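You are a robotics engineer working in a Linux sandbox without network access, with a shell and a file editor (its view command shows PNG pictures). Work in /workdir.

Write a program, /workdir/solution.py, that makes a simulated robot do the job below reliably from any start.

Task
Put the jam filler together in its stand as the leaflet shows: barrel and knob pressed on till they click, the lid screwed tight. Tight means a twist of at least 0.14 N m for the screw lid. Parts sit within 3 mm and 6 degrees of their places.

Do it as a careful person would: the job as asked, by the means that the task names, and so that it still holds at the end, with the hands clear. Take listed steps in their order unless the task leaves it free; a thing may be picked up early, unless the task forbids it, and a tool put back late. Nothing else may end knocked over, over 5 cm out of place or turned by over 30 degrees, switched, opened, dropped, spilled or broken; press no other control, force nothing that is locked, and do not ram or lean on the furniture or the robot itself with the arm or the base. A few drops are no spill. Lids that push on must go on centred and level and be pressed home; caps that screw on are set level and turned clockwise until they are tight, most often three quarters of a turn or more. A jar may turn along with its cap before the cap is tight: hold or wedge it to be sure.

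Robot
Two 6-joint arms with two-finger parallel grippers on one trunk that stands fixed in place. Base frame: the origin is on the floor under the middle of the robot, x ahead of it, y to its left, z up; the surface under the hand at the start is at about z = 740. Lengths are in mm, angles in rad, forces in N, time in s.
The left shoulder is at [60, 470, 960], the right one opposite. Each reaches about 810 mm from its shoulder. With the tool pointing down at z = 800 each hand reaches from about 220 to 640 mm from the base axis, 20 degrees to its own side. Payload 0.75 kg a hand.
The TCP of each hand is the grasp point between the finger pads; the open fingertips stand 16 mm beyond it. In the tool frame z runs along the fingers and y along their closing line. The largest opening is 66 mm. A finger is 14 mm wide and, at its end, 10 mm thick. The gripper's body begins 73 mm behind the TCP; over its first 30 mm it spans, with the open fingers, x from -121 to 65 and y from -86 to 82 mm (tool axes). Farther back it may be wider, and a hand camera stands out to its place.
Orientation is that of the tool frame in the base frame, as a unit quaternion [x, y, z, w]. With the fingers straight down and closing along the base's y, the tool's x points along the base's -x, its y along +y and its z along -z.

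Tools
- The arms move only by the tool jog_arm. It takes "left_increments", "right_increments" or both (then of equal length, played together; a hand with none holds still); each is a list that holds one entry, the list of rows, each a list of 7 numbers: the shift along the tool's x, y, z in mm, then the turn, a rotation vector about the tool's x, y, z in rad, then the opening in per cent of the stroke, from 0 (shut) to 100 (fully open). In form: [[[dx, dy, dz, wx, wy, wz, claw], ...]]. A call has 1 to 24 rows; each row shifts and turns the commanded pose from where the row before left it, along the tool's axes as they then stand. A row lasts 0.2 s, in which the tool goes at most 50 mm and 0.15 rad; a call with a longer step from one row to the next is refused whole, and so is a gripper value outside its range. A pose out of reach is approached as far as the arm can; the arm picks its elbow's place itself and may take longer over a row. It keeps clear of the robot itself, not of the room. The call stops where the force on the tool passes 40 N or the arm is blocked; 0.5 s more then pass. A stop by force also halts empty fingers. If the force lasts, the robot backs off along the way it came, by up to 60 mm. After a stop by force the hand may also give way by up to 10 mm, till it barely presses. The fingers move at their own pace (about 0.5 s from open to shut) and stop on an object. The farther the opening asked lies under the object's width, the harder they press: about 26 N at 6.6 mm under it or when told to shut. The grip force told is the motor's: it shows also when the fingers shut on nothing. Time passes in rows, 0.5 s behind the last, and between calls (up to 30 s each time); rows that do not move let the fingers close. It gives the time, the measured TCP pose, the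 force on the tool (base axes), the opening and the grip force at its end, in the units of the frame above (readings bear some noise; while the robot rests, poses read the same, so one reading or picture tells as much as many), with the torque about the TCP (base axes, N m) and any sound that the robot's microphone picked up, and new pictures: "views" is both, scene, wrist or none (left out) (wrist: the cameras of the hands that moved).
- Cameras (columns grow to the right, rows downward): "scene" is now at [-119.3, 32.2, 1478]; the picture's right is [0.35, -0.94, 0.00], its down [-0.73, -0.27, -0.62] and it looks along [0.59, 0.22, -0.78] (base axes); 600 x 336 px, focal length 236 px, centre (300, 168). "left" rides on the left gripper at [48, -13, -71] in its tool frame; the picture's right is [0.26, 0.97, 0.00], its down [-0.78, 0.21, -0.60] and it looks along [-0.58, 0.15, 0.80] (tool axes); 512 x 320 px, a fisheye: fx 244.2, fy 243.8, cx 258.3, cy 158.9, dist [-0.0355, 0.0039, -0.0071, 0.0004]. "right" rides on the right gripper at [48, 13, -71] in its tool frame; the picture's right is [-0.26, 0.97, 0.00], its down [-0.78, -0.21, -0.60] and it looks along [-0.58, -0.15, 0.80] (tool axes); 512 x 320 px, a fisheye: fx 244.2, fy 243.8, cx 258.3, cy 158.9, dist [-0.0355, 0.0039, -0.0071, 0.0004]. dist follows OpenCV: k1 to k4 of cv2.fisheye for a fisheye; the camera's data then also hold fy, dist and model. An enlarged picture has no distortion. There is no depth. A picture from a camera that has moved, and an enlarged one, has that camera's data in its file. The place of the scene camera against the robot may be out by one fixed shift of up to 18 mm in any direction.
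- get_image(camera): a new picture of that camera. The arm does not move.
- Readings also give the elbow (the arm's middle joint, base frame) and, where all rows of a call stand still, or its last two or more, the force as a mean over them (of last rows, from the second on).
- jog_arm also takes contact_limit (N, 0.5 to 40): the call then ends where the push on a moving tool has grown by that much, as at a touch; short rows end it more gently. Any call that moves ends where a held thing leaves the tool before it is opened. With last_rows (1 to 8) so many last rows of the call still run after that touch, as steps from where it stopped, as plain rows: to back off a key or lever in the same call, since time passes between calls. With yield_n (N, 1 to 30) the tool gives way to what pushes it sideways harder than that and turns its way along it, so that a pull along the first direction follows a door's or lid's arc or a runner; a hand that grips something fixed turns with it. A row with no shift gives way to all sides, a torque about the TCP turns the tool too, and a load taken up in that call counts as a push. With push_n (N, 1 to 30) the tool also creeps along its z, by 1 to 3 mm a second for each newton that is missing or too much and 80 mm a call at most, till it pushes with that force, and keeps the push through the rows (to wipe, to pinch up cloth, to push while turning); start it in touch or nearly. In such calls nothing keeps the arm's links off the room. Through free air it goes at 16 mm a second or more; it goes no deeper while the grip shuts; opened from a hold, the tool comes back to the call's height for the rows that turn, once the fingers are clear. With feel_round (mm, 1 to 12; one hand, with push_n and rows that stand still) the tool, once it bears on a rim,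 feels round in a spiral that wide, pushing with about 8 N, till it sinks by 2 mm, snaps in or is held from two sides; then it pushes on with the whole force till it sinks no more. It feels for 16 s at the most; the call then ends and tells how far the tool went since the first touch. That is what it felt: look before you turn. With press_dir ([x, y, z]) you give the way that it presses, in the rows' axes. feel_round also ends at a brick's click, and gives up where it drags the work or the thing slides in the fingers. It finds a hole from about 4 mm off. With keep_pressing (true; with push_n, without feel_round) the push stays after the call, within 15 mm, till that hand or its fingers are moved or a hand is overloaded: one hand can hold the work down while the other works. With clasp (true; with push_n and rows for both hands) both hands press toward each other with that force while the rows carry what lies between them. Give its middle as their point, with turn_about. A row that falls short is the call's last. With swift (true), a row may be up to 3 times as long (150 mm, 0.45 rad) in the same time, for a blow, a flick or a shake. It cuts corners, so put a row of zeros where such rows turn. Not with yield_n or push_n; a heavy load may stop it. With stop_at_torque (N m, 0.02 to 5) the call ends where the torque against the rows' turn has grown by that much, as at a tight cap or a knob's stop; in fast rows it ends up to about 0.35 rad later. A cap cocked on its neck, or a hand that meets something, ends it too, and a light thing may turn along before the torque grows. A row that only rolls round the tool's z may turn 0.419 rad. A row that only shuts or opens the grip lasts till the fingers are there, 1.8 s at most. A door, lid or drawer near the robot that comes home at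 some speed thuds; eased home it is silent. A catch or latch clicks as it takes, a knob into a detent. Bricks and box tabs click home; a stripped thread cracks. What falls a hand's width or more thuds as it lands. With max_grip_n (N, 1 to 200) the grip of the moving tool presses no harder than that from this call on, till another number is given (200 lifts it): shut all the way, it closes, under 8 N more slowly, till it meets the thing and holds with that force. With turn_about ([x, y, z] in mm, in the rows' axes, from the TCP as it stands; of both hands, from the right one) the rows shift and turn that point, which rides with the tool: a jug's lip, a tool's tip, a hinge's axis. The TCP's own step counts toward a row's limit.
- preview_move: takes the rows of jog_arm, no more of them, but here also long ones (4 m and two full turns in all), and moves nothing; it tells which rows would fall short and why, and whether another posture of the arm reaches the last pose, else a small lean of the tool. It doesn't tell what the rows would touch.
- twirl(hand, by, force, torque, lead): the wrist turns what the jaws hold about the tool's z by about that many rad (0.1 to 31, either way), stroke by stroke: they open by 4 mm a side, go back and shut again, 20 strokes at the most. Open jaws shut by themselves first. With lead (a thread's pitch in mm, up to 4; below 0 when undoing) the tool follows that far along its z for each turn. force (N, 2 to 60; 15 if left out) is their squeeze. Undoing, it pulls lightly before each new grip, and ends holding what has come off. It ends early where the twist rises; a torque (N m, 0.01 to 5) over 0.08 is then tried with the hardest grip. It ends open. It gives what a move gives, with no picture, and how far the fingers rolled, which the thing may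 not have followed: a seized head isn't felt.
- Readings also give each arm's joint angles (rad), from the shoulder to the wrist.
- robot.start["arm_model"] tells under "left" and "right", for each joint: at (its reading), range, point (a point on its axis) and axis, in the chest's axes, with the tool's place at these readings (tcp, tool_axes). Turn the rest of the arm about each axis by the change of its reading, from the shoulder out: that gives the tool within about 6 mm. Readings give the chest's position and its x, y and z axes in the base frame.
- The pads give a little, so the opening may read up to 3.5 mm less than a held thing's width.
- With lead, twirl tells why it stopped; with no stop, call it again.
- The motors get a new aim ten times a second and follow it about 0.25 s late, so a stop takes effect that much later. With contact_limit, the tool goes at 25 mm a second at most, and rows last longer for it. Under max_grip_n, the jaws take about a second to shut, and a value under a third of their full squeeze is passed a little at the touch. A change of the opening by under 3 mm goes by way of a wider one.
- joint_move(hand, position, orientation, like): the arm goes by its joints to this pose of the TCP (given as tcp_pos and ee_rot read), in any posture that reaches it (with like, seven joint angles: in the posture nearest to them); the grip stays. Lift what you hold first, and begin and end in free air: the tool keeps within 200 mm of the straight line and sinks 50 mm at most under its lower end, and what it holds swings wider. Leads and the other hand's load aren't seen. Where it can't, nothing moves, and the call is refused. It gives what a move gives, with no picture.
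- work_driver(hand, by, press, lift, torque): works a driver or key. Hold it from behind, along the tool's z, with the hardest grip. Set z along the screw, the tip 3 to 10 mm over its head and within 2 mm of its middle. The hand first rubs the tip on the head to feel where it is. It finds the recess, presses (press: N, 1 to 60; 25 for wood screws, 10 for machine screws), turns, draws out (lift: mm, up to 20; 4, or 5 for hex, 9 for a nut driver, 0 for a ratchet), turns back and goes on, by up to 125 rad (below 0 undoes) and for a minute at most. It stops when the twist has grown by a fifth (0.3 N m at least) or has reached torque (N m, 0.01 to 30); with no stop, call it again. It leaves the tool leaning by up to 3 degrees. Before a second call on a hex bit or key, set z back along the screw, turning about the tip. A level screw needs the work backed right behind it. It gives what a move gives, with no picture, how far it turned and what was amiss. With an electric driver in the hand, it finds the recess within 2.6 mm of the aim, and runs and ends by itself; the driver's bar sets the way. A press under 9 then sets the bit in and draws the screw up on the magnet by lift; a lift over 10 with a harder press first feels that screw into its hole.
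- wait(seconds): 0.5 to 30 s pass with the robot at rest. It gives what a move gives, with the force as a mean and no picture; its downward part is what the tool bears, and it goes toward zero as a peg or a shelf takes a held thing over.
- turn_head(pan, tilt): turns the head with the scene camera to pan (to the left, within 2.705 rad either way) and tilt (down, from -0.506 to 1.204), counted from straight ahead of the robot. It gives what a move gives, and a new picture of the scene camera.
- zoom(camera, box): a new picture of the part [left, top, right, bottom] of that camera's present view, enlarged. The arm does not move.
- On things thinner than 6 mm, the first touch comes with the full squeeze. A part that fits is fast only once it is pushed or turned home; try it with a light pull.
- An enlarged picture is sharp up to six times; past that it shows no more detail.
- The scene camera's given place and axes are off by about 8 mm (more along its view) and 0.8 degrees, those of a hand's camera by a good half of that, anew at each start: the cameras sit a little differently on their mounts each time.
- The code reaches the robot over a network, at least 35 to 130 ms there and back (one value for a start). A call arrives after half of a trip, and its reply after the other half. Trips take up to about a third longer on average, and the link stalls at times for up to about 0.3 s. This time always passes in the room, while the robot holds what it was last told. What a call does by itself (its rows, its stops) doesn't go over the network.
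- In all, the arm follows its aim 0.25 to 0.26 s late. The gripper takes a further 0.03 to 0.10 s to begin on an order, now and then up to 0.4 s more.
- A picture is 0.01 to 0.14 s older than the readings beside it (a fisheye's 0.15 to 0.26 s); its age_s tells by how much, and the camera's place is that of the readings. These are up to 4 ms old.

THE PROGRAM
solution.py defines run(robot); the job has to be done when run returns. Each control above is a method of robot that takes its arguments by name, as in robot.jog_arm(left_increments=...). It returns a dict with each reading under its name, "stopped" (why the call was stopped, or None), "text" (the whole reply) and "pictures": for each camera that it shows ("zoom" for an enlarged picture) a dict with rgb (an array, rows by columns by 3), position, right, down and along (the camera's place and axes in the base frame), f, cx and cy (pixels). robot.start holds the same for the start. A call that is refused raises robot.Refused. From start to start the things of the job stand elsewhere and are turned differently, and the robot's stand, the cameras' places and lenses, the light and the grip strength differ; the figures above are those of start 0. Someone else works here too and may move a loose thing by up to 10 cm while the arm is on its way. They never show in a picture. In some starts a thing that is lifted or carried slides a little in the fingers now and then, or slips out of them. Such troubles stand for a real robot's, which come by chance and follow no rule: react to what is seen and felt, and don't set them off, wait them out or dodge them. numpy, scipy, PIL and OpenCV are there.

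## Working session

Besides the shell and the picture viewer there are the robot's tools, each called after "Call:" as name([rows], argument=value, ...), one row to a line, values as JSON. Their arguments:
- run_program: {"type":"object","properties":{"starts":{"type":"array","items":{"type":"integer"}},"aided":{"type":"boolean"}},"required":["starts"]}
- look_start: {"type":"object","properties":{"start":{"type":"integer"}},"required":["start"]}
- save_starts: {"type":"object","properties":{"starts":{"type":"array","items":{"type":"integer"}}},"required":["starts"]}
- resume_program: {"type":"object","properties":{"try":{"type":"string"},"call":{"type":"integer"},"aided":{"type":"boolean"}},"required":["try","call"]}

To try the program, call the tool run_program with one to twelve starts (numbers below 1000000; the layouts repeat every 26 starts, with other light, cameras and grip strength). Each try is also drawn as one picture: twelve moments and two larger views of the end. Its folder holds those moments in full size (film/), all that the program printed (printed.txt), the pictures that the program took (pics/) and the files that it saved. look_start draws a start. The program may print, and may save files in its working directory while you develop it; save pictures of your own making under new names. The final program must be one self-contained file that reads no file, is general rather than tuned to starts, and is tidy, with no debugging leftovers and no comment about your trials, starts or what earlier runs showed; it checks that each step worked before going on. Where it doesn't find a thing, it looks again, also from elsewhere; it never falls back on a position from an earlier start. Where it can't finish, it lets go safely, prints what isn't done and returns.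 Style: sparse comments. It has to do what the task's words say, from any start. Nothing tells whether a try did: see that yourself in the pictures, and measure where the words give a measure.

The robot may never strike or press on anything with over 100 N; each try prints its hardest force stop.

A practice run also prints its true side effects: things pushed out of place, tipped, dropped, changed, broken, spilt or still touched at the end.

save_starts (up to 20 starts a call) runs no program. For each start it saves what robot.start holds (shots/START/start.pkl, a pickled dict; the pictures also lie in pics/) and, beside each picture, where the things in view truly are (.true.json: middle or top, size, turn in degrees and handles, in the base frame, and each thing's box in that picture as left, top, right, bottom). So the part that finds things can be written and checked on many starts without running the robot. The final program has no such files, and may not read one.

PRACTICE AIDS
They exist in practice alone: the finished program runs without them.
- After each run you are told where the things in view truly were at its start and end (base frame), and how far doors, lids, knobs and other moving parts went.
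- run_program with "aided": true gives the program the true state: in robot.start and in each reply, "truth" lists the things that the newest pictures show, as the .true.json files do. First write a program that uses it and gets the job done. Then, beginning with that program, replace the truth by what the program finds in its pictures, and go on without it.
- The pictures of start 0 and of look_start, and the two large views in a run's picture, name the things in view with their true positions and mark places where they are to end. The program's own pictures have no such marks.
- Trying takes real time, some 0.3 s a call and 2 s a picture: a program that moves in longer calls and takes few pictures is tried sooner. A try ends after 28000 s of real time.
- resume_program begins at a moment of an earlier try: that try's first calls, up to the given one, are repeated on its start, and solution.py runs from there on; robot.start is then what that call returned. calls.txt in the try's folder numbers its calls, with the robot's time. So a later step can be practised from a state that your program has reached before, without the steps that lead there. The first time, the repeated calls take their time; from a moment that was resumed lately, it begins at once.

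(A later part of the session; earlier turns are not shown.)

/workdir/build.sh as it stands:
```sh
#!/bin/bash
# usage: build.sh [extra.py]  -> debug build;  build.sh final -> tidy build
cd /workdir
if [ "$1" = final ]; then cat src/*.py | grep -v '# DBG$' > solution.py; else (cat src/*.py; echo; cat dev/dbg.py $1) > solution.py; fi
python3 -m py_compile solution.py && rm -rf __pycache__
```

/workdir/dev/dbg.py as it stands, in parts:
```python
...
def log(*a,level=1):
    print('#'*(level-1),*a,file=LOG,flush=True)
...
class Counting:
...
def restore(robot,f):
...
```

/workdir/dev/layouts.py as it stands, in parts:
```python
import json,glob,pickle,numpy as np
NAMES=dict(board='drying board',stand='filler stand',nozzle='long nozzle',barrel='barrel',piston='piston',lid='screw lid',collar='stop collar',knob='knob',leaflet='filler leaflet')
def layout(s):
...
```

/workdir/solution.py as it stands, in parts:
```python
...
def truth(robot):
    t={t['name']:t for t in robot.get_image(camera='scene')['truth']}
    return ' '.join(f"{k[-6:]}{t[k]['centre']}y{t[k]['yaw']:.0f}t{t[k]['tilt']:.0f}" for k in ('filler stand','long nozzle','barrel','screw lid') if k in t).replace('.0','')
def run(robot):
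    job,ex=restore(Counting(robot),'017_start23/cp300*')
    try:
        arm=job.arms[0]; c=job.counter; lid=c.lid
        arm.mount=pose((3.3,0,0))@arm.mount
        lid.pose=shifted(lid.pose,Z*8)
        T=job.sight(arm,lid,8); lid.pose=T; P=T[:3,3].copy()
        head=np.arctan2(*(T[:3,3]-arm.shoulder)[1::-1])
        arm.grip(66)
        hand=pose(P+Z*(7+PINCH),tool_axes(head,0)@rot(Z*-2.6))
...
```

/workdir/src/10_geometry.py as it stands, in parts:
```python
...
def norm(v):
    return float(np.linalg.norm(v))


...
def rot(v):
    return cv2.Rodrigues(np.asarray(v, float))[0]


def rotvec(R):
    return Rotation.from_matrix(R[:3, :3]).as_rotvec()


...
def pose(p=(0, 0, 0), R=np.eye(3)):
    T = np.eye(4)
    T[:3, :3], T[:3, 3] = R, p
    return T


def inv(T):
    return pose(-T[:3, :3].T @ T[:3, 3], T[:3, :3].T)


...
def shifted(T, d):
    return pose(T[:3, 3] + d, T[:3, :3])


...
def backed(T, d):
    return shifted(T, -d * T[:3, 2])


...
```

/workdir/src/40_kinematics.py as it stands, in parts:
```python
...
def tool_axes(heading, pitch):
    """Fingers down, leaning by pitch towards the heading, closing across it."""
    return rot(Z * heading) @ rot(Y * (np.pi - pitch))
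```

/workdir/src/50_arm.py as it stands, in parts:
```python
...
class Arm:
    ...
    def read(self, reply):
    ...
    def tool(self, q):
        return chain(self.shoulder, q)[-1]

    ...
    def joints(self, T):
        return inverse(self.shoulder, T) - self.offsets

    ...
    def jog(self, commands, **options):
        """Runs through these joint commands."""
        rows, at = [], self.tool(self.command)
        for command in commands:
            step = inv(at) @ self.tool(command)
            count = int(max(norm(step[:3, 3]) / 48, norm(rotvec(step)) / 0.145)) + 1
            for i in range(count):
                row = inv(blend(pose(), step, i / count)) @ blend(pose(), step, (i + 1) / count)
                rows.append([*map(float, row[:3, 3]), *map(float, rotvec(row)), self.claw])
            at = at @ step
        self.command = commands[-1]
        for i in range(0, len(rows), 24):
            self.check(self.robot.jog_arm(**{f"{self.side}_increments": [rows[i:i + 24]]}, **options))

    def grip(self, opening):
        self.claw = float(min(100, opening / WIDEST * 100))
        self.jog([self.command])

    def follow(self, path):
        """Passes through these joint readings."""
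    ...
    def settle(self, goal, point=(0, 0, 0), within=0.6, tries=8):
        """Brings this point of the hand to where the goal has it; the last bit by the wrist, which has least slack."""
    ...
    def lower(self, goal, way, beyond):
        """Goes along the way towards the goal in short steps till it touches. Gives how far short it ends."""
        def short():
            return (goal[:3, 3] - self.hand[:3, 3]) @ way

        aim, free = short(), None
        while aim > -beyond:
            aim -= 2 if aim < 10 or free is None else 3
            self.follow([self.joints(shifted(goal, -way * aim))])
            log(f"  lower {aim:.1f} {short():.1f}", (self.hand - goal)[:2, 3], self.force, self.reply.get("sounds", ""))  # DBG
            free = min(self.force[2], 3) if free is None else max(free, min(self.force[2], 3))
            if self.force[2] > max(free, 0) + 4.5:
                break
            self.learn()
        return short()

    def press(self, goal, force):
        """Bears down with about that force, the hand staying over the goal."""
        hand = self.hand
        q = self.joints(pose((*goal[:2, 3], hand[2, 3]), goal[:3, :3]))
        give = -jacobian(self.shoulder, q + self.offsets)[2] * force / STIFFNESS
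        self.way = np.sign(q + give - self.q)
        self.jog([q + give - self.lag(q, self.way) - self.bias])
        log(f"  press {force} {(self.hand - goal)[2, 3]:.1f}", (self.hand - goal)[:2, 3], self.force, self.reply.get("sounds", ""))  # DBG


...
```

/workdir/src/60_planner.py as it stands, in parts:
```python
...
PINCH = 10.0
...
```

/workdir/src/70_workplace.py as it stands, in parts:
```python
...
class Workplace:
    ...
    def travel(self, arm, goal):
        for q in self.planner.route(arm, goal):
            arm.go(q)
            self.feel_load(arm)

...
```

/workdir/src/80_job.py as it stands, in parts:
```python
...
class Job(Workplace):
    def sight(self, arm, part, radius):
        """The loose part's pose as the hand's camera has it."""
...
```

```bash
cd /workdir; cat $(ls -d runs/* | tail -1)/log.txt | grep -v '^#' | sed 's/stand\[375, -180, 782\]y-81t0//; s/None//'
```

```text
 sight lid 0.75 [-1.  -0.6 -0.1] tilt 0.3 hover 168.8
 sight lid 0.77 [ 0.3 -0.6 -1.7] tilt 0.5 hover 167.0
 sight lid 0.72 [-0.2  0.1 -0. ] tilt 0.4 hover 167.1
 52.6 [-0.2  0.8  5.1] [ 4. -8.  0.]   nozzle[364, -182, 804]y77t0 barrel[364, -182, 875]y165t0 ew lid[364, -182, 920]y88t0
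 checkpoint gripped 310
   press 5 0.7 [0.1 0.1] [ 2.6  2.1 13.9] 
 0 -2.182 0.007 [0.  0.1 0.5] [ 3.8  2.  10. ] [11.  3.  2.]    nozzle[364, -182, 804]y77t0 barrel[364, -182, 875]y164t0 ew lid[364, -182, 920]y65t0
 1 -1.785 0.010 [-0.2  0.1  0.3] [ 3.3  2.7 10.3] [18. -6.  3.]  
 2 -1.381 0.006 [-0.2 -0.2  0. ] [1.5 1.8 7.7] [ 21. -11.   2.]  
 3 -0.983 0.008 [-0.3 -0.3 -0.2] [3.1 2.8 6.7] [ 17. -15.   0.]  
 4 -0.583 0.008 [-1.1 -0.4 -0.6] [-0.2  1.5  6.9] [ 17. -16.   0.]    nozzle[363, -183, 804]y76t0 barrel[363, -183, 875]y163t0 ew lid[363, -183, 919]y-26t0
 5 -0.183 0.008 [-1.2 -0.4 -0.8] [1.1 0.5 6.3] [ 19. -11.   1.]  
 6 0.216 0.009 [-1.5 -0.4 -1. ] [ 0.1 -0.2  6.1] [26. -9.  1.]  
 7 0.614 0.011 [-2.  -0.6 -1.2] [-1.  -1.2  7.8] [31. -4.  3.]  
 8 1.016 0.009 [-2.  -0.6 -1.4] [-0.7 -0.7  7.4] [ 35. -10.   6.]    nozzle[362, -183, 804]y74t0 barrel[362, -183, 875]y162t0 ew lid[362, -183, 918]y-118t0
 9 1.417 0.008 [-2.2 -0.3 -1.7] [-0.5  0.3  5.7] [ 41. -23.   3.]  
 10 1.817 0.008 [-1.6 -0.3 -2. ] [ 0.7 -1.8  5.8] [ 38. -31.   3.]  
 11 2.215 0.010 [-1.5 -0.3 -2.2] [0.9 1.2 4.5] [ 20. -32.   3.]  
 12 2.615 0.010 [-1.4 -0.4 -2.4] [2.7 2.4 7.1] [1. 8. 1.]    nozzle[362, -183, 804]y74t0 barrel[362, -183, 875]y162t0 ew lid[362, -183, 918]y151t0
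   press 0 -2.4 [-0.9 -0.8] [2.1 2.2 3.7] 
 sight lid 0.71 [-1.  -0.8 -2.6] tilt 0.4 hover 164.5
 53.0 [5.  3.4 1.3] [-8. -2. -1.]   nozzle[363, -183, 804]y73t1 barrel[363, -184, 875]y161t1 ew lid[363, -184, 918]y126t1
 checkpoint gripped 346
   press 5 -1.2 [ 0.  -0.7] [-0.2  0.3  4.1] 
 0 3.047 -5.257 [-0.1 -0.6 -1.3] [-1.9 -0.6  4. ] [-1. -2.  7.]    nozzle[363, -183, 804]y73t0 barrel[363, -184, 875]y161t0 ew lid[363, -184, 917]y124t0
 1 3.056 -4.866 [ 0.  -0.6 -1.3] [-1.7 -1.2  5.1] [-8. -2.  5.]  
 2 3.060 -4.470 [ 0.1 -0.7 -1.3] [-2.1 -0.6  4.3] [-6.  3.  1.]  
 3 3.061 -4.071 [ 0.2 -0.7 -1.3] [-3.2 -0.3  5.3] [-2.  0.  4.]  
 4 3.058 -3.668 [ 1.1 -1.2 -1.4] [-2.7  1.2  8.4] [-10.  -4.   2.]    nozzle[363, -183, 804]y72t1 barrel[363, -184, 875]y160t1 ew lid[364, -184, 918]y123t1
 5 3.058 -3.268 [ 1.4 -1.3 -1.4] [-1.5  0.7  7.2] [-4. -8.  1.]  
 6 3.058 -2.868 [ 1.6 -1.7 -0.9] [-2.8  0.1  6.4] [ 2. -2.  7.]  
 7 3.060 -2.470 [ 1.8 -1.8 -0.9] [-2.5  1.8  7.2] [-1.  1.  2.]  
 8 3.060 -2.070 [ 2.1 -2.  -1. ] [-2.8  1.8  8.4] [-4.  2.  4.]    nozzle[363, -183, 805]y72t2 barrel[364, -184, 876]y160t2 ew lid[365, -185, 918]y122t2
 9 3.060 -1.670 [ 2.2 -2.1 -1. ] [-3.6  0.   7.3] [-2.  7.  0.]  
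 10 3.060 -1.270 [ 2.6 -2.4 -0.9] [-1.8  3.1 10.7] [-10.  10.   3.]  
 11 3.060 -0.870 [ 3.1 -2.9 -0.7] [-3.2  1.1 11.3] [-5.  7.  4.]  
 12 3.060 -0.470 [ 3.2 -3.  -0.7] [-4.6  2.4  8.9] [ 0. 11.  4.]    nozzle[363, -182, 805]y71t2 barrel[365, -184, 876]y159t2 ew lid[366, -186, 918]y121t2
   press 0 -0.4 [ 3.8 -3.5] [-2.6  2.6 11.6] 
 sight lid 0.63 [ 1.  -0.1 -0.3] tilt 0.4 hover 164.2
 52.6 [0.3 1.2 0.1] [-8.  0.  5.]   nozzle[363, -182, 805]y73t3 barrel[365, -185, 876]y160t3 ew lid[366, -186, 918]y122t3
 checkpoint gripped 382
   press 5 -4.1 [-1.  -2.9] [-0.4  5.  18.6] 
 0 3.065 -5.277 [-1.1 -3.  -4.5] [ 0.7  5.1 18.1] [-1. 10. -4.]    nozzle[363, -183, 804]y73t1 barrel[364, -184, 875]y160t1 ew lid[365, -184, 918]y123t1
 1 3.060 -4.872 [-1.3 -3.  -4.6] [-1.8  4.8 17.1] [-14.   4.  -6.]  
 2 3.060 -4.472 [-1.3 -2.8 -4.9] [-1.1  5.4 17.8] [-10.  10.   0.]  
 3 3.060 -4.072 [-1.4 -2.9 -5. ] [-2.4  5.1 17. ] [-7.  5.  3.]  
 4 3.056 -3.668 [-1.1 -3.3 -4.9] [-2.7  4.  16. ] [ 16. -13.   5.]    nozzle[363, -183, 804]y73t1 barrel[364, -184, 875]y160t1 ew lid[365, -184, 918]y123t1
 5 3.054 -3.266 [-0.5 -3.6 -5. ] [-2.8  5.1 18.5] [-6.  8.  6.]  
 6 3.054 -2.866 [-0.3 -3.8 -5. ] [-3.   5.7 18.4] [-1.  8.  2.]  
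 7 3.056 -2.468 [-0.3 -3.9 -5. ] [-3.7  4.4 17.1] [13.  2.  3.]  
 8 3.056 -2.068 [ 0.2 -4.6 -4.7] [-2.1  6.3 19. ] [-1. 14.  7.]    nozzle[363, -183, 805]y72t2 barrel[365, -184, 876]y160t2 ew lid[365, -185, 918]y122t2
 9 3.056 -1.668 [ 0.2 -4.6 -4.7] [-4.3  4.9 18.7] [ 4. 10.  7.]  
 10 3.056 -1.268 [ 0.5 -4.9 -4.7] [-3.5  5.2 18.6] [ 6. 18.  6.]  
 11 3.060 -0.872 [ 0.7 -5.1 -4.6] [-4.7  6.2 17.3] [17.  6. 12.]  
   nozzle[363, -182, 805]y72t2 barrel[365, -185, 876]y160t3 ew lid[366, -186, 918]y121t2
   press 5 0.0 [ 0.9 -1. ] [-3.6  6.  19. ] 
 0 3.058 0.012 [ 1.9 -6.6 -4.5] [-4.   6.  18.6] [20. 10.  7.] 
 1 3.056 0.054 [ 2.6 -7.3 -4.4] [-4.9  6.9 16.3] [26. 12.  8.] 
 2 3.056 0.094 [ 3.5 -8.1 -4.1] [-3.9  6.1 17.5] [21. 28.  5.] 
 3 3.056 0.134 [ 4.  -8.7 -3.9] [-3.5  6.5 17.3] [20. 21. 11.] 
   nozzle[362, -182, 806]y72t6 barrel[367, -187, 877]y160t6 ew lid[370, -190, 919]y119t6
   press 10 0.0 [ 3.8 -4.7] [-3.3  4.8 16.9] 
 0 2.925 0.141 [  7.5 -14.1  -4. ] [-4.6  3.8 19.2] [31.  9.  4.] 
 1 2.967 0.139 [  7.5 -14.1  -4.1] [-4.2  5.9 21.7] [31. 29.  9.] 
 2 3.007 0.139 [  7.4 -14.1  -4.1] [-4.4  5.8 21.9] [29. 29.  8.] 
 3 3.049 0.137 [  7.3 -14.1  -4.1] [-3.9  5.5 22.8] [29. 32. 13.] 
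   nozzle[362, -181, 808]y72t9 barrel[369, -190, 878]y160t9 ew lid[373, -195, 920]y117t9
   press 15 0.2 [ 2.  -4.3] [-5.   5.4 22.1] 
 0 2.922 0.136 [  9.3 -19.   -3.9] [-4.   5.  26.4] [27. 42.  9.] 
 1 2.958 0.140 [  9.3 -19.1  -3.9] [-2.9  6.1 27.8] [25. 42. 13.] 
 2 2.997 0.142 [  9.4 -19.3  -4. ] [-5.5  5.6 25.8] [32. 39. 11.] 
 3 3.039 0.139 [  9.4 -19.3  -4.1] [-6.5  4.8 24. ] [41. 24. 10.] 
   nozzle[362, -180, 810]y71t12 barrel[370, -193, 879]y160t13 ew lid[375, -200, 920]y116t13
   press 20 -8.0 [  5.7 -12.6] [-0.5  0.6 21.4] 
 0 2.913 0.136 [ 14.7 -31.7 -12.3] [-2.6  1.5 22. ] [28. 18. 13.] 
 1 2.950 0.139 [ 13.8 -32.1 -12.4] [-4.8  0.1 21.6] [32. 20. 14.] 
 2 2.988 0.141 [ 13.2 -32.4 -12.7] [-5.5 -0.3 21.7] [31. 19. 16.] 
 3 3.028 0.141 [ 13.  -32.3 -12.8] [-3.2  0.9 22.5] [29. 38. 15.] 
   nozzle[362, -178, 815]y69t21 barrel[373, -201, 881]y161t22 ew lid[380, -215, 920]y114t21
```

```bash
cd /workdir && python3 - <<'EOF'
p='src/50_arm.py'; s=open(p).read()
a=s.index('        rows, at = [], self.tool(self.command)'); b=s.index('        for i in range(0, len(rows), 24):')
s=s[:a]+'''        rows = []
        for command in commands:
            for parts in range(1, 60):
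                poses = [self.tool(q) for q in np.linspace(self.command, command, parts + 1)]
                steps = [np.r_[T[:3, 3], rotvec(T)] for T in (inv(A) @ B for A, B in zip(poses, poses[1:]))]
                if abs(command - self.command).max() < parts and all(norm(s[:3]) < 48 and norm(s[3:]) < 0.148 for s in steps):
                    break
            rows += [[*step.tolist(), self.claw] for step in steps]
            self.command = command
'''+s[b:]
s=s.replace('''    def press(self, goal, force):''','''    def press(self, goal, force, **options):''').replace('''self.way) - self.bias])
        log(f"  press''','''self.way) - self.bias], **options)
        log(f"  press''').replace('self.force, self.reply.get("sounds", ""))  # DBG\n\n\nclass Hand','self.force, f"{self.q[5]:.2f} {self.torque[2]:.2f}", self.reply.get("heard", ""))  # DBG\n\n\nclass Hand').replace('"sounds"','"heard"')
open(p,'w').write(s)
EOF
cat > /tmp/x.py <<'EOF'
def truth(robot):
    t={t['name']:t for t in robot.get_image(camera='scene')['truth']}
    return ' '.join(f"{k[-6:]}{t[k]['centre']}y{t[k]['yaw']:.0f}t{t[k]['tilt']:.0f}" for k in ('long nozzle','barrel','screw lid') if k in t).replace('.0','')
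def run(robot):
    job,ex=restore(Counting(robot),'017_start23/cp300*')
    try:
        arm=job.arms[0]; c=job.counter; lid=c.lid
        arm.mount=pose((3.3,0,0))@arm.mount
        lid.pose=shifted(lid.pose,Z*8)
        P=lid.pose[:3,3].copy()
        head=np.arctan2(*(P-arm.shoulder)[1::-1])
        arm.grip(66)
        hand=pose(P+Z*(8+PINCH),tool_axes(head,0)@rot(Z*-2.6))
        job.travel(arm,backed(hand,35))
        lid.pose=T=job.sight(arm,lid,12); hand[:3,3]=T[:3,3]+Z*(8+PINCH)
        done=False
        for stroke in range(5):
            arm.settle(backed(hand,3),Z*PINCH)
            lid.pose=T=job.sight(arm,lid,6); hand[:3,3]=T[:3,3]+Z*(8+PINCH)
            arm.settle(hand,Z*PINCH,within=0.4)
            arm.grip(0); log(arm.opening,truth(robot))
            arm.press(hand,5)
            for i in range(13):
                at=hand@pose(R=rot(Z*0.4*(i+1)))
                arm.press(at,5)
                if abs(arm.torque[2])>0.11: done=True; break
            log(truth(robot))
            if done: break
            arm.press(at,0)
            arm.grip(66); arm.follow([arm.joints(backed(hand,3))])
        for f in (5,10,15,20):
            arm.press(at,f)
            for i in range(4):
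                if arm.q[5]>2.85: return
                at=at@pose(R=rot(Z*0.04)); arm.press(at,f); log(arm.command[5]-arm.q[5])
            log(truth(robot))
            if abs(arm.torque[2])>0.6: break
    except Exception: log(traceback.format_exc())
EOF
./build.sh /tmp/x.py
```

```text
(no output)
```

Call:
resume_program(try="017_start23", call=300, aided=true)

```text
start 23: the program ran to its end; ended at 461 s after 108 calls; force stops 0; side effects: fill lid is still touched; picture: runs/021_start23/film.png
truly, at the start (base frame, mm): filler stand middle [375.0, -180.0, 782.0], turned -81.0 degrees; long nozzle middle [554.0, -24.0, 781.0], turned 4.0 degrees; piston middle [597.0, 175.0, 796.0], turned -141.0 degrees; stop collar middle [293.0, 330.0, 746.0], turned -174.0 degrees; barrel middle [465.0, 119.0, 789.0], turned -155.0 degrees; screw lid middle [389.0, 312.0, 760.0], turned 126.0 degrees; knob middle [476.0, 197.0, 760.0], turned -3.0 degrees; drying board middle [440.0, 200.0, 777.0], turned -90.0 degrees; filler leaflet middle [768.0, 87.0, 873.0], turned -91.0 degrees
truly, at the end (base frame, mm): filler stand middle [375.0, -180.0, 782.0], turned -81.0 degrees; long nozzle middle [363.0, -183.0, 804.0], turned 25.0 degrees; piston middle [364.0, -183.0, 901.0], turned 117.0 degrees; stop collar middle [293.0, 330.0, 746.0], turned -174.0 degrees; barrel middle [363.0, -183.0, 875.0], turned 113.0 degrees; screw lid middle [363.0, -183.0, 914.0], turned 45.0 degrees; knob middle [476.0, 197.0, 760.0], turned -3.0 degrees; drying board middle [440.0, 200.0, 777.0], turned -90.0 degrees
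```

```bash
cd /workdir; cat $(ls -d runs/* | tail -1)/log.txt | grep -v '^#' | cut -c1-110
```

```text
 sight lid 0.78 [-0.8 -1.3 -1.5] tilt 0.5 hover 167.3
 sight lid 0.71 [ 0.2 -0.   0.1] tilt 0.4 hover 167.4
 52.4 nozzle[364, -182, 804]y77t0 barrel[364, -182, 875]y165t0 ew lid[363, -183, 920]y88t0
   press 5 -0.4 [-0.   0.3] [ 3.6  4.  13.3] -2.58 0.03 
   press 5 -0.6 [-0.2  0.3] [ 4.8  1.4 11.3] -2.18 -0.01 
   press 5 -0.6 [-0.2  0. ] [ 3.   1.9 10.2] -1.78 0.04 
   press 5 -0.8 [-0.4 -0.1] [0.4 1.5 5.1] -1.38 0.05 
   press 5 -1.1 [-0.5 -0.3] [1.3 2.1 8.3] -0.98 0.01 
   press 5 -1.6 [-0.5 -0.3] [0.1 1.6 8. ] -0.59 0.04 
   press 5 -1.9 [-0.9  0. ] [ 0.  -1.  11.2] -0.18 0.03 
   press 5 -2.4 [-0.9  0.2] [ 1.2  1.2 13.1] 0.21 0.07 
   press 5 -2.6 [-1.   0.3] [-2.5  0.1  8.3] 0.62 0.02 
   press 5 -2.8 [-1.   0.6] [-0.6  0.9 10.4] 1.02 0.02 
   press 5 -3.0 [-1.2  0.4] [2.3 1.  9.7] 1.42 0.03 
   press 5 -3.3 [-1.1  0.4] [-0.7  0.  12.9] 1.82 0.07 
   press 5 -3.5 [-1.1  0.3] [1.6 2.8 7.7] 2.22 0.05 
   press 5 -3.8 [-0.8  0.1] [ 0.7  0.2 12.2] 2.62 0.04 
 nozzle[363, -183, 804]y75t0 barrel[363, -183, 875]y163t0 ew lid[363, -183, 918]y152t0
   press 0 -3.7 [-0.7  0.3] [-4.1 -3.7  1.6] 2.62 0.01 
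 sight lid 0.73 [-0.9  0.  -2.6] tilt 0.4 hover 164.8
 52.8 nozzle[363, -183, 804]y75t0 barrel[363, -183, 875]y162t0 ew lid[363, -183, 918]y151t0
   press 5 -1.5 [-0.1 -0.1] [ 3.5  0.  15.1] -2.57 -0.08 
   press 5 -1.6 [-0.3 -0.1] [ 2.4  0.9 11.3] -2.18 0.02 
   press 5 -1.9 [-0.2  0. ] [ 1.   1.6 10.7] -1.78 0.04 
   press 5 -2.0 [-0.2  0. ] [ 1.7  1.  10. ] -1.38 0.03 
   press 5 -2.2 [-0.1 -0.2] [1.  1.9 9.8] -0.98 0.00 
   press 5 -2.4 [-0.1 -0.2] [ 0.1 -0.2 12.8] -0.58 0.02 
   press 5 -2.7 [-0.4 -0.4] [-1.6  0.1  9.4] -0.18 0.02 
   press 5 -2.9 [-0.6 -0.2] [-0.7  0.8 10. ] 0.22 0.06 
   press 5 -3.3 [-0.7 -0.1] [ 0.7 -0.1 11. ] 0.61 -0.01 
   press 5 -3.5 [-0.6  0.2] [-1.8 -0.9 11.7] 1.02 0.04 
   press 5 -3.7 [-0.6  0.3] [ 2.8  2.9 15.3] 1.42 0.01 
   press 5 -4.0 [-0.4  0.5] [ 1.4  2.6 10.2] 1.82 0.02 
   press 5 -4.1 [-0.3  0.4] [ 2.3  2.  10.6] 2.22 0.05 
   press 5 -4.4 [-0.2  0.2] [1.  2.5 9.2] 2.62 -0.01 
 nozzle[363, -183, 804]y73t0 barrel[363, -183, 875]y161t0 ew lid[363, -183, 915]y-146t0
   press 0 -4.3 [-0.1  0.3] [-2.6 -0.7  2.5] 2.62 0.05 
 sight lid 0.69 [-0.  -0.  -2.5] tilt 0.4 hover 162.2
 53.0 nozzle[364, -182, 804]y73t0 barrel[363, -182, 875]y161t0 ew lid[363, -182, 916]y-146t0
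   press 5 -0.5 [0.1 0.6] [0.9 0.4 4.5] -2.57 -0.01 
   press 5 -0.6 [-0.5  0.3] [1.1 0.9 8.5] -2.19 0.05 
   press 5 -0.8 [-0.4  0.3] [-2.1 -1.1  8. ] -1.78 0.04 
   press 5 -1.0 [-0.3  0.4] [-1.4 -0.7 13.2] -1.38 0.01 
   press 5 -1.2 [-0.1  0.8] [-0.6  0.3 11.1] -0.99 0.07 
   press 5 -1.3 [0.  0.4] [ 0.6 -0.2  6.2] -0.58 0.07 
   press 5 -1.7 [0.5 0. ] [ 1.   0.5 13.9] -0.19 0.14 
 nozzle[363, -182, 804]y52t0 barrel[363, -182, 875]y140t0 ew lid[363, -182, 914]y77t0
   press 5 -1.7 [0.5 0. ] [ 0.6  1.3 13.7] -0.18 0.13 
   press 5 -1.7 [0.5 0. ] [-1.1 -0.5 10.6] -0.15 0.15 
 0.015912608402854855
   press 5 -1.7 [0.3 0.3] [-2.7 -2.1  9.2] -0.11 0.12 
 0.015912608402854786
   press 5 -1.7 [0.1 0.5] [-2.9 -0.8 11.9] -0.07 0.22 
 0.016912608402854704
   press 5 -1.8 [-0.4  0.7] [-1.7 -0.8 13.9] -0.03 0.17 
 0.01191260840285464
 nozzle[363, -182, 804]y44t0 barrel[363, -182, 875]y131t0 ew lid[363, -182, 914]y68t0
   press 10 -1.9 [-0.4  0.6] [-2.1 -0.6 18.3] -0.03 0.19 
   press 10 -2.0 [-0.5  0.5] [-2.6 -1.6 15.3] 0.01 0.19 
 0.016912608402854724
   press 10 -2.1 [-0.5  0.5] [ 0.   0.6 17.5] 0.05 0.23 
 0.016912608402854704
   press 10 -2.2 [-0.1  0.4] [-0.2  2.4 18.4] 0.09 0.14 
 0.014912608402854716
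   press 10 -2.3 [0.  0.5] [ 1.5  0.4 18.9] 0.13 0.19 
 0.016912608402854662
 nozzle[363, -182, 804]y37t0 barrel[363, -182, 875]y125t0 ew lid[363, -182, 914]y59t0
   press 15 -2.6 [0.  0.4] [ 0.7  2.4 20.4] 0.13 0.16 
   press 15 -2.9 [0.  0.3] [ 1.9  2.4 20.7] 0.17 0.20 
 0.017912608402854663
   press 15 -3.4 [0.2 0.2] [ 1.3  1.9 21. ] 0.21 0.22 
 0.014912608402854605
   press 15 -3.7 [0.3 0. ] [ 0.6  0.8 20.1] 0.25 0.22 
 0.01591260840285469
   press 15 -3.9 [ 0.2 -0.1] [ 2.5  2.2 20.7] 0.29 0.22 
 0.017912608402854746
 nozzle[363, -183, 804]y29t0 barrel[363, -183, 875]y117t0 ew lid[363, -183, 914]y51t0
   press 20 -8.2 [-0.7 -0.6] [ 1.8  2.3 17.3] 0.30 0.06 
   press 20 -10.2 [-0.9 -1. ] [ 1.5  2.1 21.4] 0.32 0.23 
 0.02291260840285453
   press 20 -12.6 [-1.1 -0.8] [ 2.2  1.6 23. ] 0.36 0.18 
 0.01891260840285469
   press 20 -13.2 [-0.9 -0.7] [ 0.8  0.3 22.8] 0.41 0.18 
 0.016912608402854634
   press 20 -14.3 [-1.  -0.8] [ 0.4  0.6 21.6] 0.44 0.22 
 0.02191260840285475
 nozzle[363, -183, 804]y25t0 barrel[363, -183, 875]y113t0 ew lid[363, -183, 914]y45t0
```

```bash
cd /workdir && cat > /tmp/x.py <<'EOF'
def truth(robot):
    t={t['name']:t for t in robot.get_image(camera='scene')['truth']}
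    return ' '.join(f"{k[-6:]}{t[k]['centre']}y{t[k]['yaw']:.0f}t{t[k]['tilt']:.0f}" for k in ('long nozzle','barrel','screw lid') if k in t).replace('.0','')
def run(robot):
    job,ex=restore(Counting(robot),'017_start23/cp300*')
    try:
        arm=job.arms[0]; c=job.counter; lid=c.lid
        arm.mount=pose((3.3,0,0))@arm.mount
        lid.pose=shifted(lid.pose,Z*8)
        P=lid.pose[:3,3].copy()
        head=np.arctan2(*(P-arm.shoulder)[1::-1])
        arm.grip(40)
        hand=pose(P+Z*33,tool_axes(head,0)@rot(Z*-2.6))
        job.travel(arm,backed(hand,35))
        lid.pose=T=job.sight(arm,lid,12); hand[:3,3]=T[:3,3]+Z*33
        done=False
        for stroke in range(5):
            arm.settle(backed(hand,6),Z*PINCH)
            lid.pose=T=job.sight(arm,lid,6); hand[:3,3]=T[:3,3]+Z*33
            arm.lower(hand,-Z,8)
            arm.grip(0); log(arm.opening,arm.reply['right_gripper_force'],truth(robot))
            arm.press(hand,5)
            for i in range(7):
                at=hand@pose(R=rot(Z*0.75*(i+1)))
                arm.press(at,5)
                if abs(arm.torque[2])>0.11: done=True; break
            log(truth(robot))
            if done: break
            arm.press(at,0)
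            arm.grip(40); arm.follow([arm.joints(backed(at,6)),arm.joints(backed(hand,6))])
        for f in (10,15,20,25):
            arm.press(at,f)
            for i in range(3):
                if arm.q[5]>2.85: return
                at=at@pose(R=rot(Z*0.05)); arm.press(at,f)
            log(truth(robot))
            if abs(arm.torque[2])>0.6: break
    except Exception: log(traceback.format_exc())
EOF
./build.sh /tmp/x.py
```

```text
(no output)
```

Call:
resume_program(try="017_start23", call=300, aided=true)

```text
start 23: the program ran to its end; ended at 450 s after 91 calls; force stops 0; side effects: fill lid is still touched; picture: runs/022_start23/film.png
truly, at the start (base frame, mm): filler stand middle [375.0, -180.0, 782.0], turned -81.0 degrees; long nozzle middle [554.0, -24.0, 781.0], turned 4.0 degrees; piston middle [597.0, 175.0, 796.0], turned -141.0 degrees; stop collar middle [293.0, 330.0, 746.0], turned -174.0 degrees; barrel middle [465.0, 119.0, 789.0], turned -155.0 degrees; screw lid middle [389.0, 312.0, 760.0], turned 126.0 degrees; knob middle [476.0, 197.0, 760.0], turned -3.0 degrees; drying board middle [440.0, 200.0, 777.0], turned -90.0 degrees; filler leaflet middle [768.0, 87.0, 873.0], turned -91.0 degrees
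truly, at the end (base frame, mm): filler stand middle [375.0, -180.0, 782.0], turned -81.0 degrees; long nozzle middle [363.0, -183.0, 804.0], turned 37.0 degrees; piston middle [363.0, -184.0, 902.0], turned 125.0 degrees; stop collar middle [293.0, 330.0, 746.0], turned -174.0 degrees; barrel middle [363.0, -183.0, 875.0], turned 123.0 degrees; screw lid middle [363.0, -184.0, 914.0], turned 47.0 degrees; knob middle [476.0, 197.0, 760.0], turned -3.0 degrees; drying board middle [440.0, 200.0, 777.0], turned -90.0 degrees
```

```bash
cd /workdir; cat $(ls -d runs/* | tail -1)/log.txt | grep -v '^#' | cut -c1-110
```

```text
 sight lid 0.78 [-0.6 -1.3 -1.4] tilt 0.5 hover 167.4
 sight lid 0.68 [-0.   0.1 -0.2] tilt 0.6 hover 167.1
   lower 2.5 2.8 [ 1.1 -0.8] [ 1.5 -0.5  2. ] 
   lower 0.5 1.5 [ 0.6 -0.4] [2.5 0.7 2.1] 
   lower -1.5 1.2 [ 1.1 -0.1] [ 0.4  0.4 15.7] 
 20.1 22.1 nozzle[363, -183, 804]y77t0 barrel[363, -183, 875]y164t0 ew lid[363, -183, 920]y87t0
   press 5 1.4 [ 1.3 -0.6] [-0.3 -2.1  6.3] -2.58 0.03 
   press 5 0.9 [ 0.5 -1.8] [ 1.9 -2.  11.4] -1.83 0.02 
   press 5 0.3 [-0.2 -2. ] [-0.3 -0.8 16.5] -1.08 0.02 
   press 5 0.2 [-1.8 -1.1] [-2.7 -3.2 11.2] -0.33 0.03 
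   press 5 -0.2 [-2.9 -0.1] [-3.1 -3.  11.2] 0.42 0.07 
   press 5 -0.4 [-2.9  1.1] [-1.   1.9 11. ] 1.17 0.02 
   press 5 -0.8 [-1.9  1.9] [-3.2 -1.4  6. ] 1.93 0.02 
   press 5 -1.0 [-0.9  1. ] [3.  4.3 9.3] 2.67 0.01 
 nozzle[363, -183, 804]y73t0 barrel[362, -184, 875]y161t1 ew lid[362, -184, 918]y144t1
   press 0 -0.9 [-0.7  1.1] [0.4 1.2 4.5] 2.67 0.03 
 sight lid 0.64 [-0.7 -1.2 -2.3] tilt 0.4 hover 164.9
   lower 6.4 5.6 [-1.1 -0. ] [4.  3.2 0.3] 
   lower 4.4 5.6 [-0.7  0.5] [2.4 2.6 0.7] 
   lower 2.4 2.5 [ 0.1 -0.2] [0.6 1.2 1.8] 
   lower 0.4 1.0 [-0.  -0.3] [-0.1 -0.1  3.7] 
   lower -1.6 0.9 [0.3 0. ] [-1.  -0.3 12.4] 
 20.7 22.2 nozzle[363, -183, 804]y73t0 barrel[363, -183, 875]y161t0 ew lid[363, -183, 918]y144t0
   press 5 1.2 [0.4 0.5] [ 3.   3.2 14.2] -2.58 -0.02 
   press 5 0.8 [ 0.2 -0.1] [ 2.8  2.  10.3] -1.84 0.05 
   press 5 0.2 [ 0.1 -0.4] [ 0.7  0.6 11.3] -1.09 0.05 
   press 5 -0.2 [-0.2 -0.4] [-0.2  0.1 11. ] -0.34 0.03 
   press 5 -0.8 [-0.7  0.3] [ 0.9  0.7 14.3] 0.42 0.04 
   press 5 -1.1 [-0.6  0.6] [-0.2  2.3 13.7] 1.17 0.04 
   press 5 -1.1 [-0.5  0.5] [ 1.   2.7 11. ] 1.92 0.03 
   press 5 -1.4 [-0.2  0.3] [ 2.3  3.  10.3] 2.66 0.05 
 nozzle[363, -183, 804]y74t0 barrel[363, -184, 875]y161t0 ew lid[363, -184, 915]y-157t0
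   press 0 -1.3 [-0.3  0.3] [-3.2 -1.3  0.6] 2.67 0.00 
 sight lid 0.62 [ 0.1 -0.1 -2.4] tilt 0.6 hover 162.4
   lower 6.1 7.4 [1.4 1.2] [1.9 3.  1.3] 
   lower 4.1 4.0 [0.4 1.2] [1.  1.8 2.4] 
   lower 2.1 1.9 [-0.1 -0.6] [1.7 0.9 2.7] 
   lower 0.1 0.8 [ 0.1 -0.4] [0.5 1.8 7.6] 
 20.4 21.7 nozzle[363, -183, 804]y75t1 barrel[363, -184, 875]y163t1 ew lid[364, -184, 915]y-155t1
   press 5 1.2 [-0.4  0.1] [ 0.6  1.7 10.1] -2.58 -0.03 
   press 5 0.7 [-0.6  0.1] [2.  0.6 9.4] -1.83 0.04 
   press 5 0.1 [-0.6  0.2] [3.3 3.5 9.6] -1.09 0.00 
   press 5 0.0 [-0.3  0.3] [ 1.9  3.6 11.5] -0.34 0.14 
 nozzle[363, -183, 804]y53t0 barrel[363, -183, 875]y140t0 ew lid[363, -183, 914]y78t0
   press 10 -0.1 [-0.1  0.1] [ 2.9  4.4 18.5] -0.34 0.15 
   press 10 -0.1 [-0.2  0.2] [ 1.9  2.6 16.1] -0.30 0.17 
   press 10 -0.1 [-0.1  0.1] [ 2.   4.3 17.4] -0.25 0.19 
   press 10 0.0 [0.4 0.1] [ 3.1  3.9 19.7] -0.20 0.25 
 nozzle[363, -183, 804]y52t0 barrel[363, -183, 875]y140t0 ew lid[363, -184, 914]y71t0
   press 15 -0.1 [0.3 0.1] [ 5.   5.9 20.1] -0.20 0.20 
   press 15 -0.1 [0.2 0.2] [ 4.6  4.4 22.4] -0.15 0.26 
   press 15 -0.1 [ 0.4 -0.2] [ 4.3  5.5 23.5] -0.10 0.25 
   press 15 -0.1 [ 0.2 -0. ] [ 3.8  4.9 21.3] -0.06 0.26 
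 nozzle[363, -183, 804]y52t0 barrel[363, -183, 875]y139t0 ew lid[363, -184, 914]y63t0
   press 20 -0.2 [0.1 0.1] [ 5.   4.1 25. ] -0.05 0.26 
   press 20 -0.2 [0.1 0.1] [ 5.6  6.7 27.7] -0.02 0.37 
   press 20 -0.2 [0.  0.1] [ 5.   6.2 27.9] 0.04 0.38 
   press 20 -0.2 [0.  0.2] [ 5.5  7.2 27.6] 0.09 0.34 
 nozzle[363, -183, 804]y45t0 barrel[363, -183, 875]y132t0 ew lid[363, -184, 914]y55t0
   press 25 -0.3 [0.  0.2] [ 7.7  7.8 33.8] 0.09 0.29 
   press 25 -0.3 [0.1 0.2] [ 8.2  7.9 37. ] 0.13 0.40 
   press 25 -0.3 [0.  0.2] [ 6.4  6.9 34.4] 0.18 0.37 
   press 25 -0.3 [0.  0.2] [ 6.6  7.1 34.3] 0.23 0.36 
 nozzle[363, -183, 804]y37t0 barrel[363, -183, 875]y123t0 ew lid[363, -184, 914]y47t0
```

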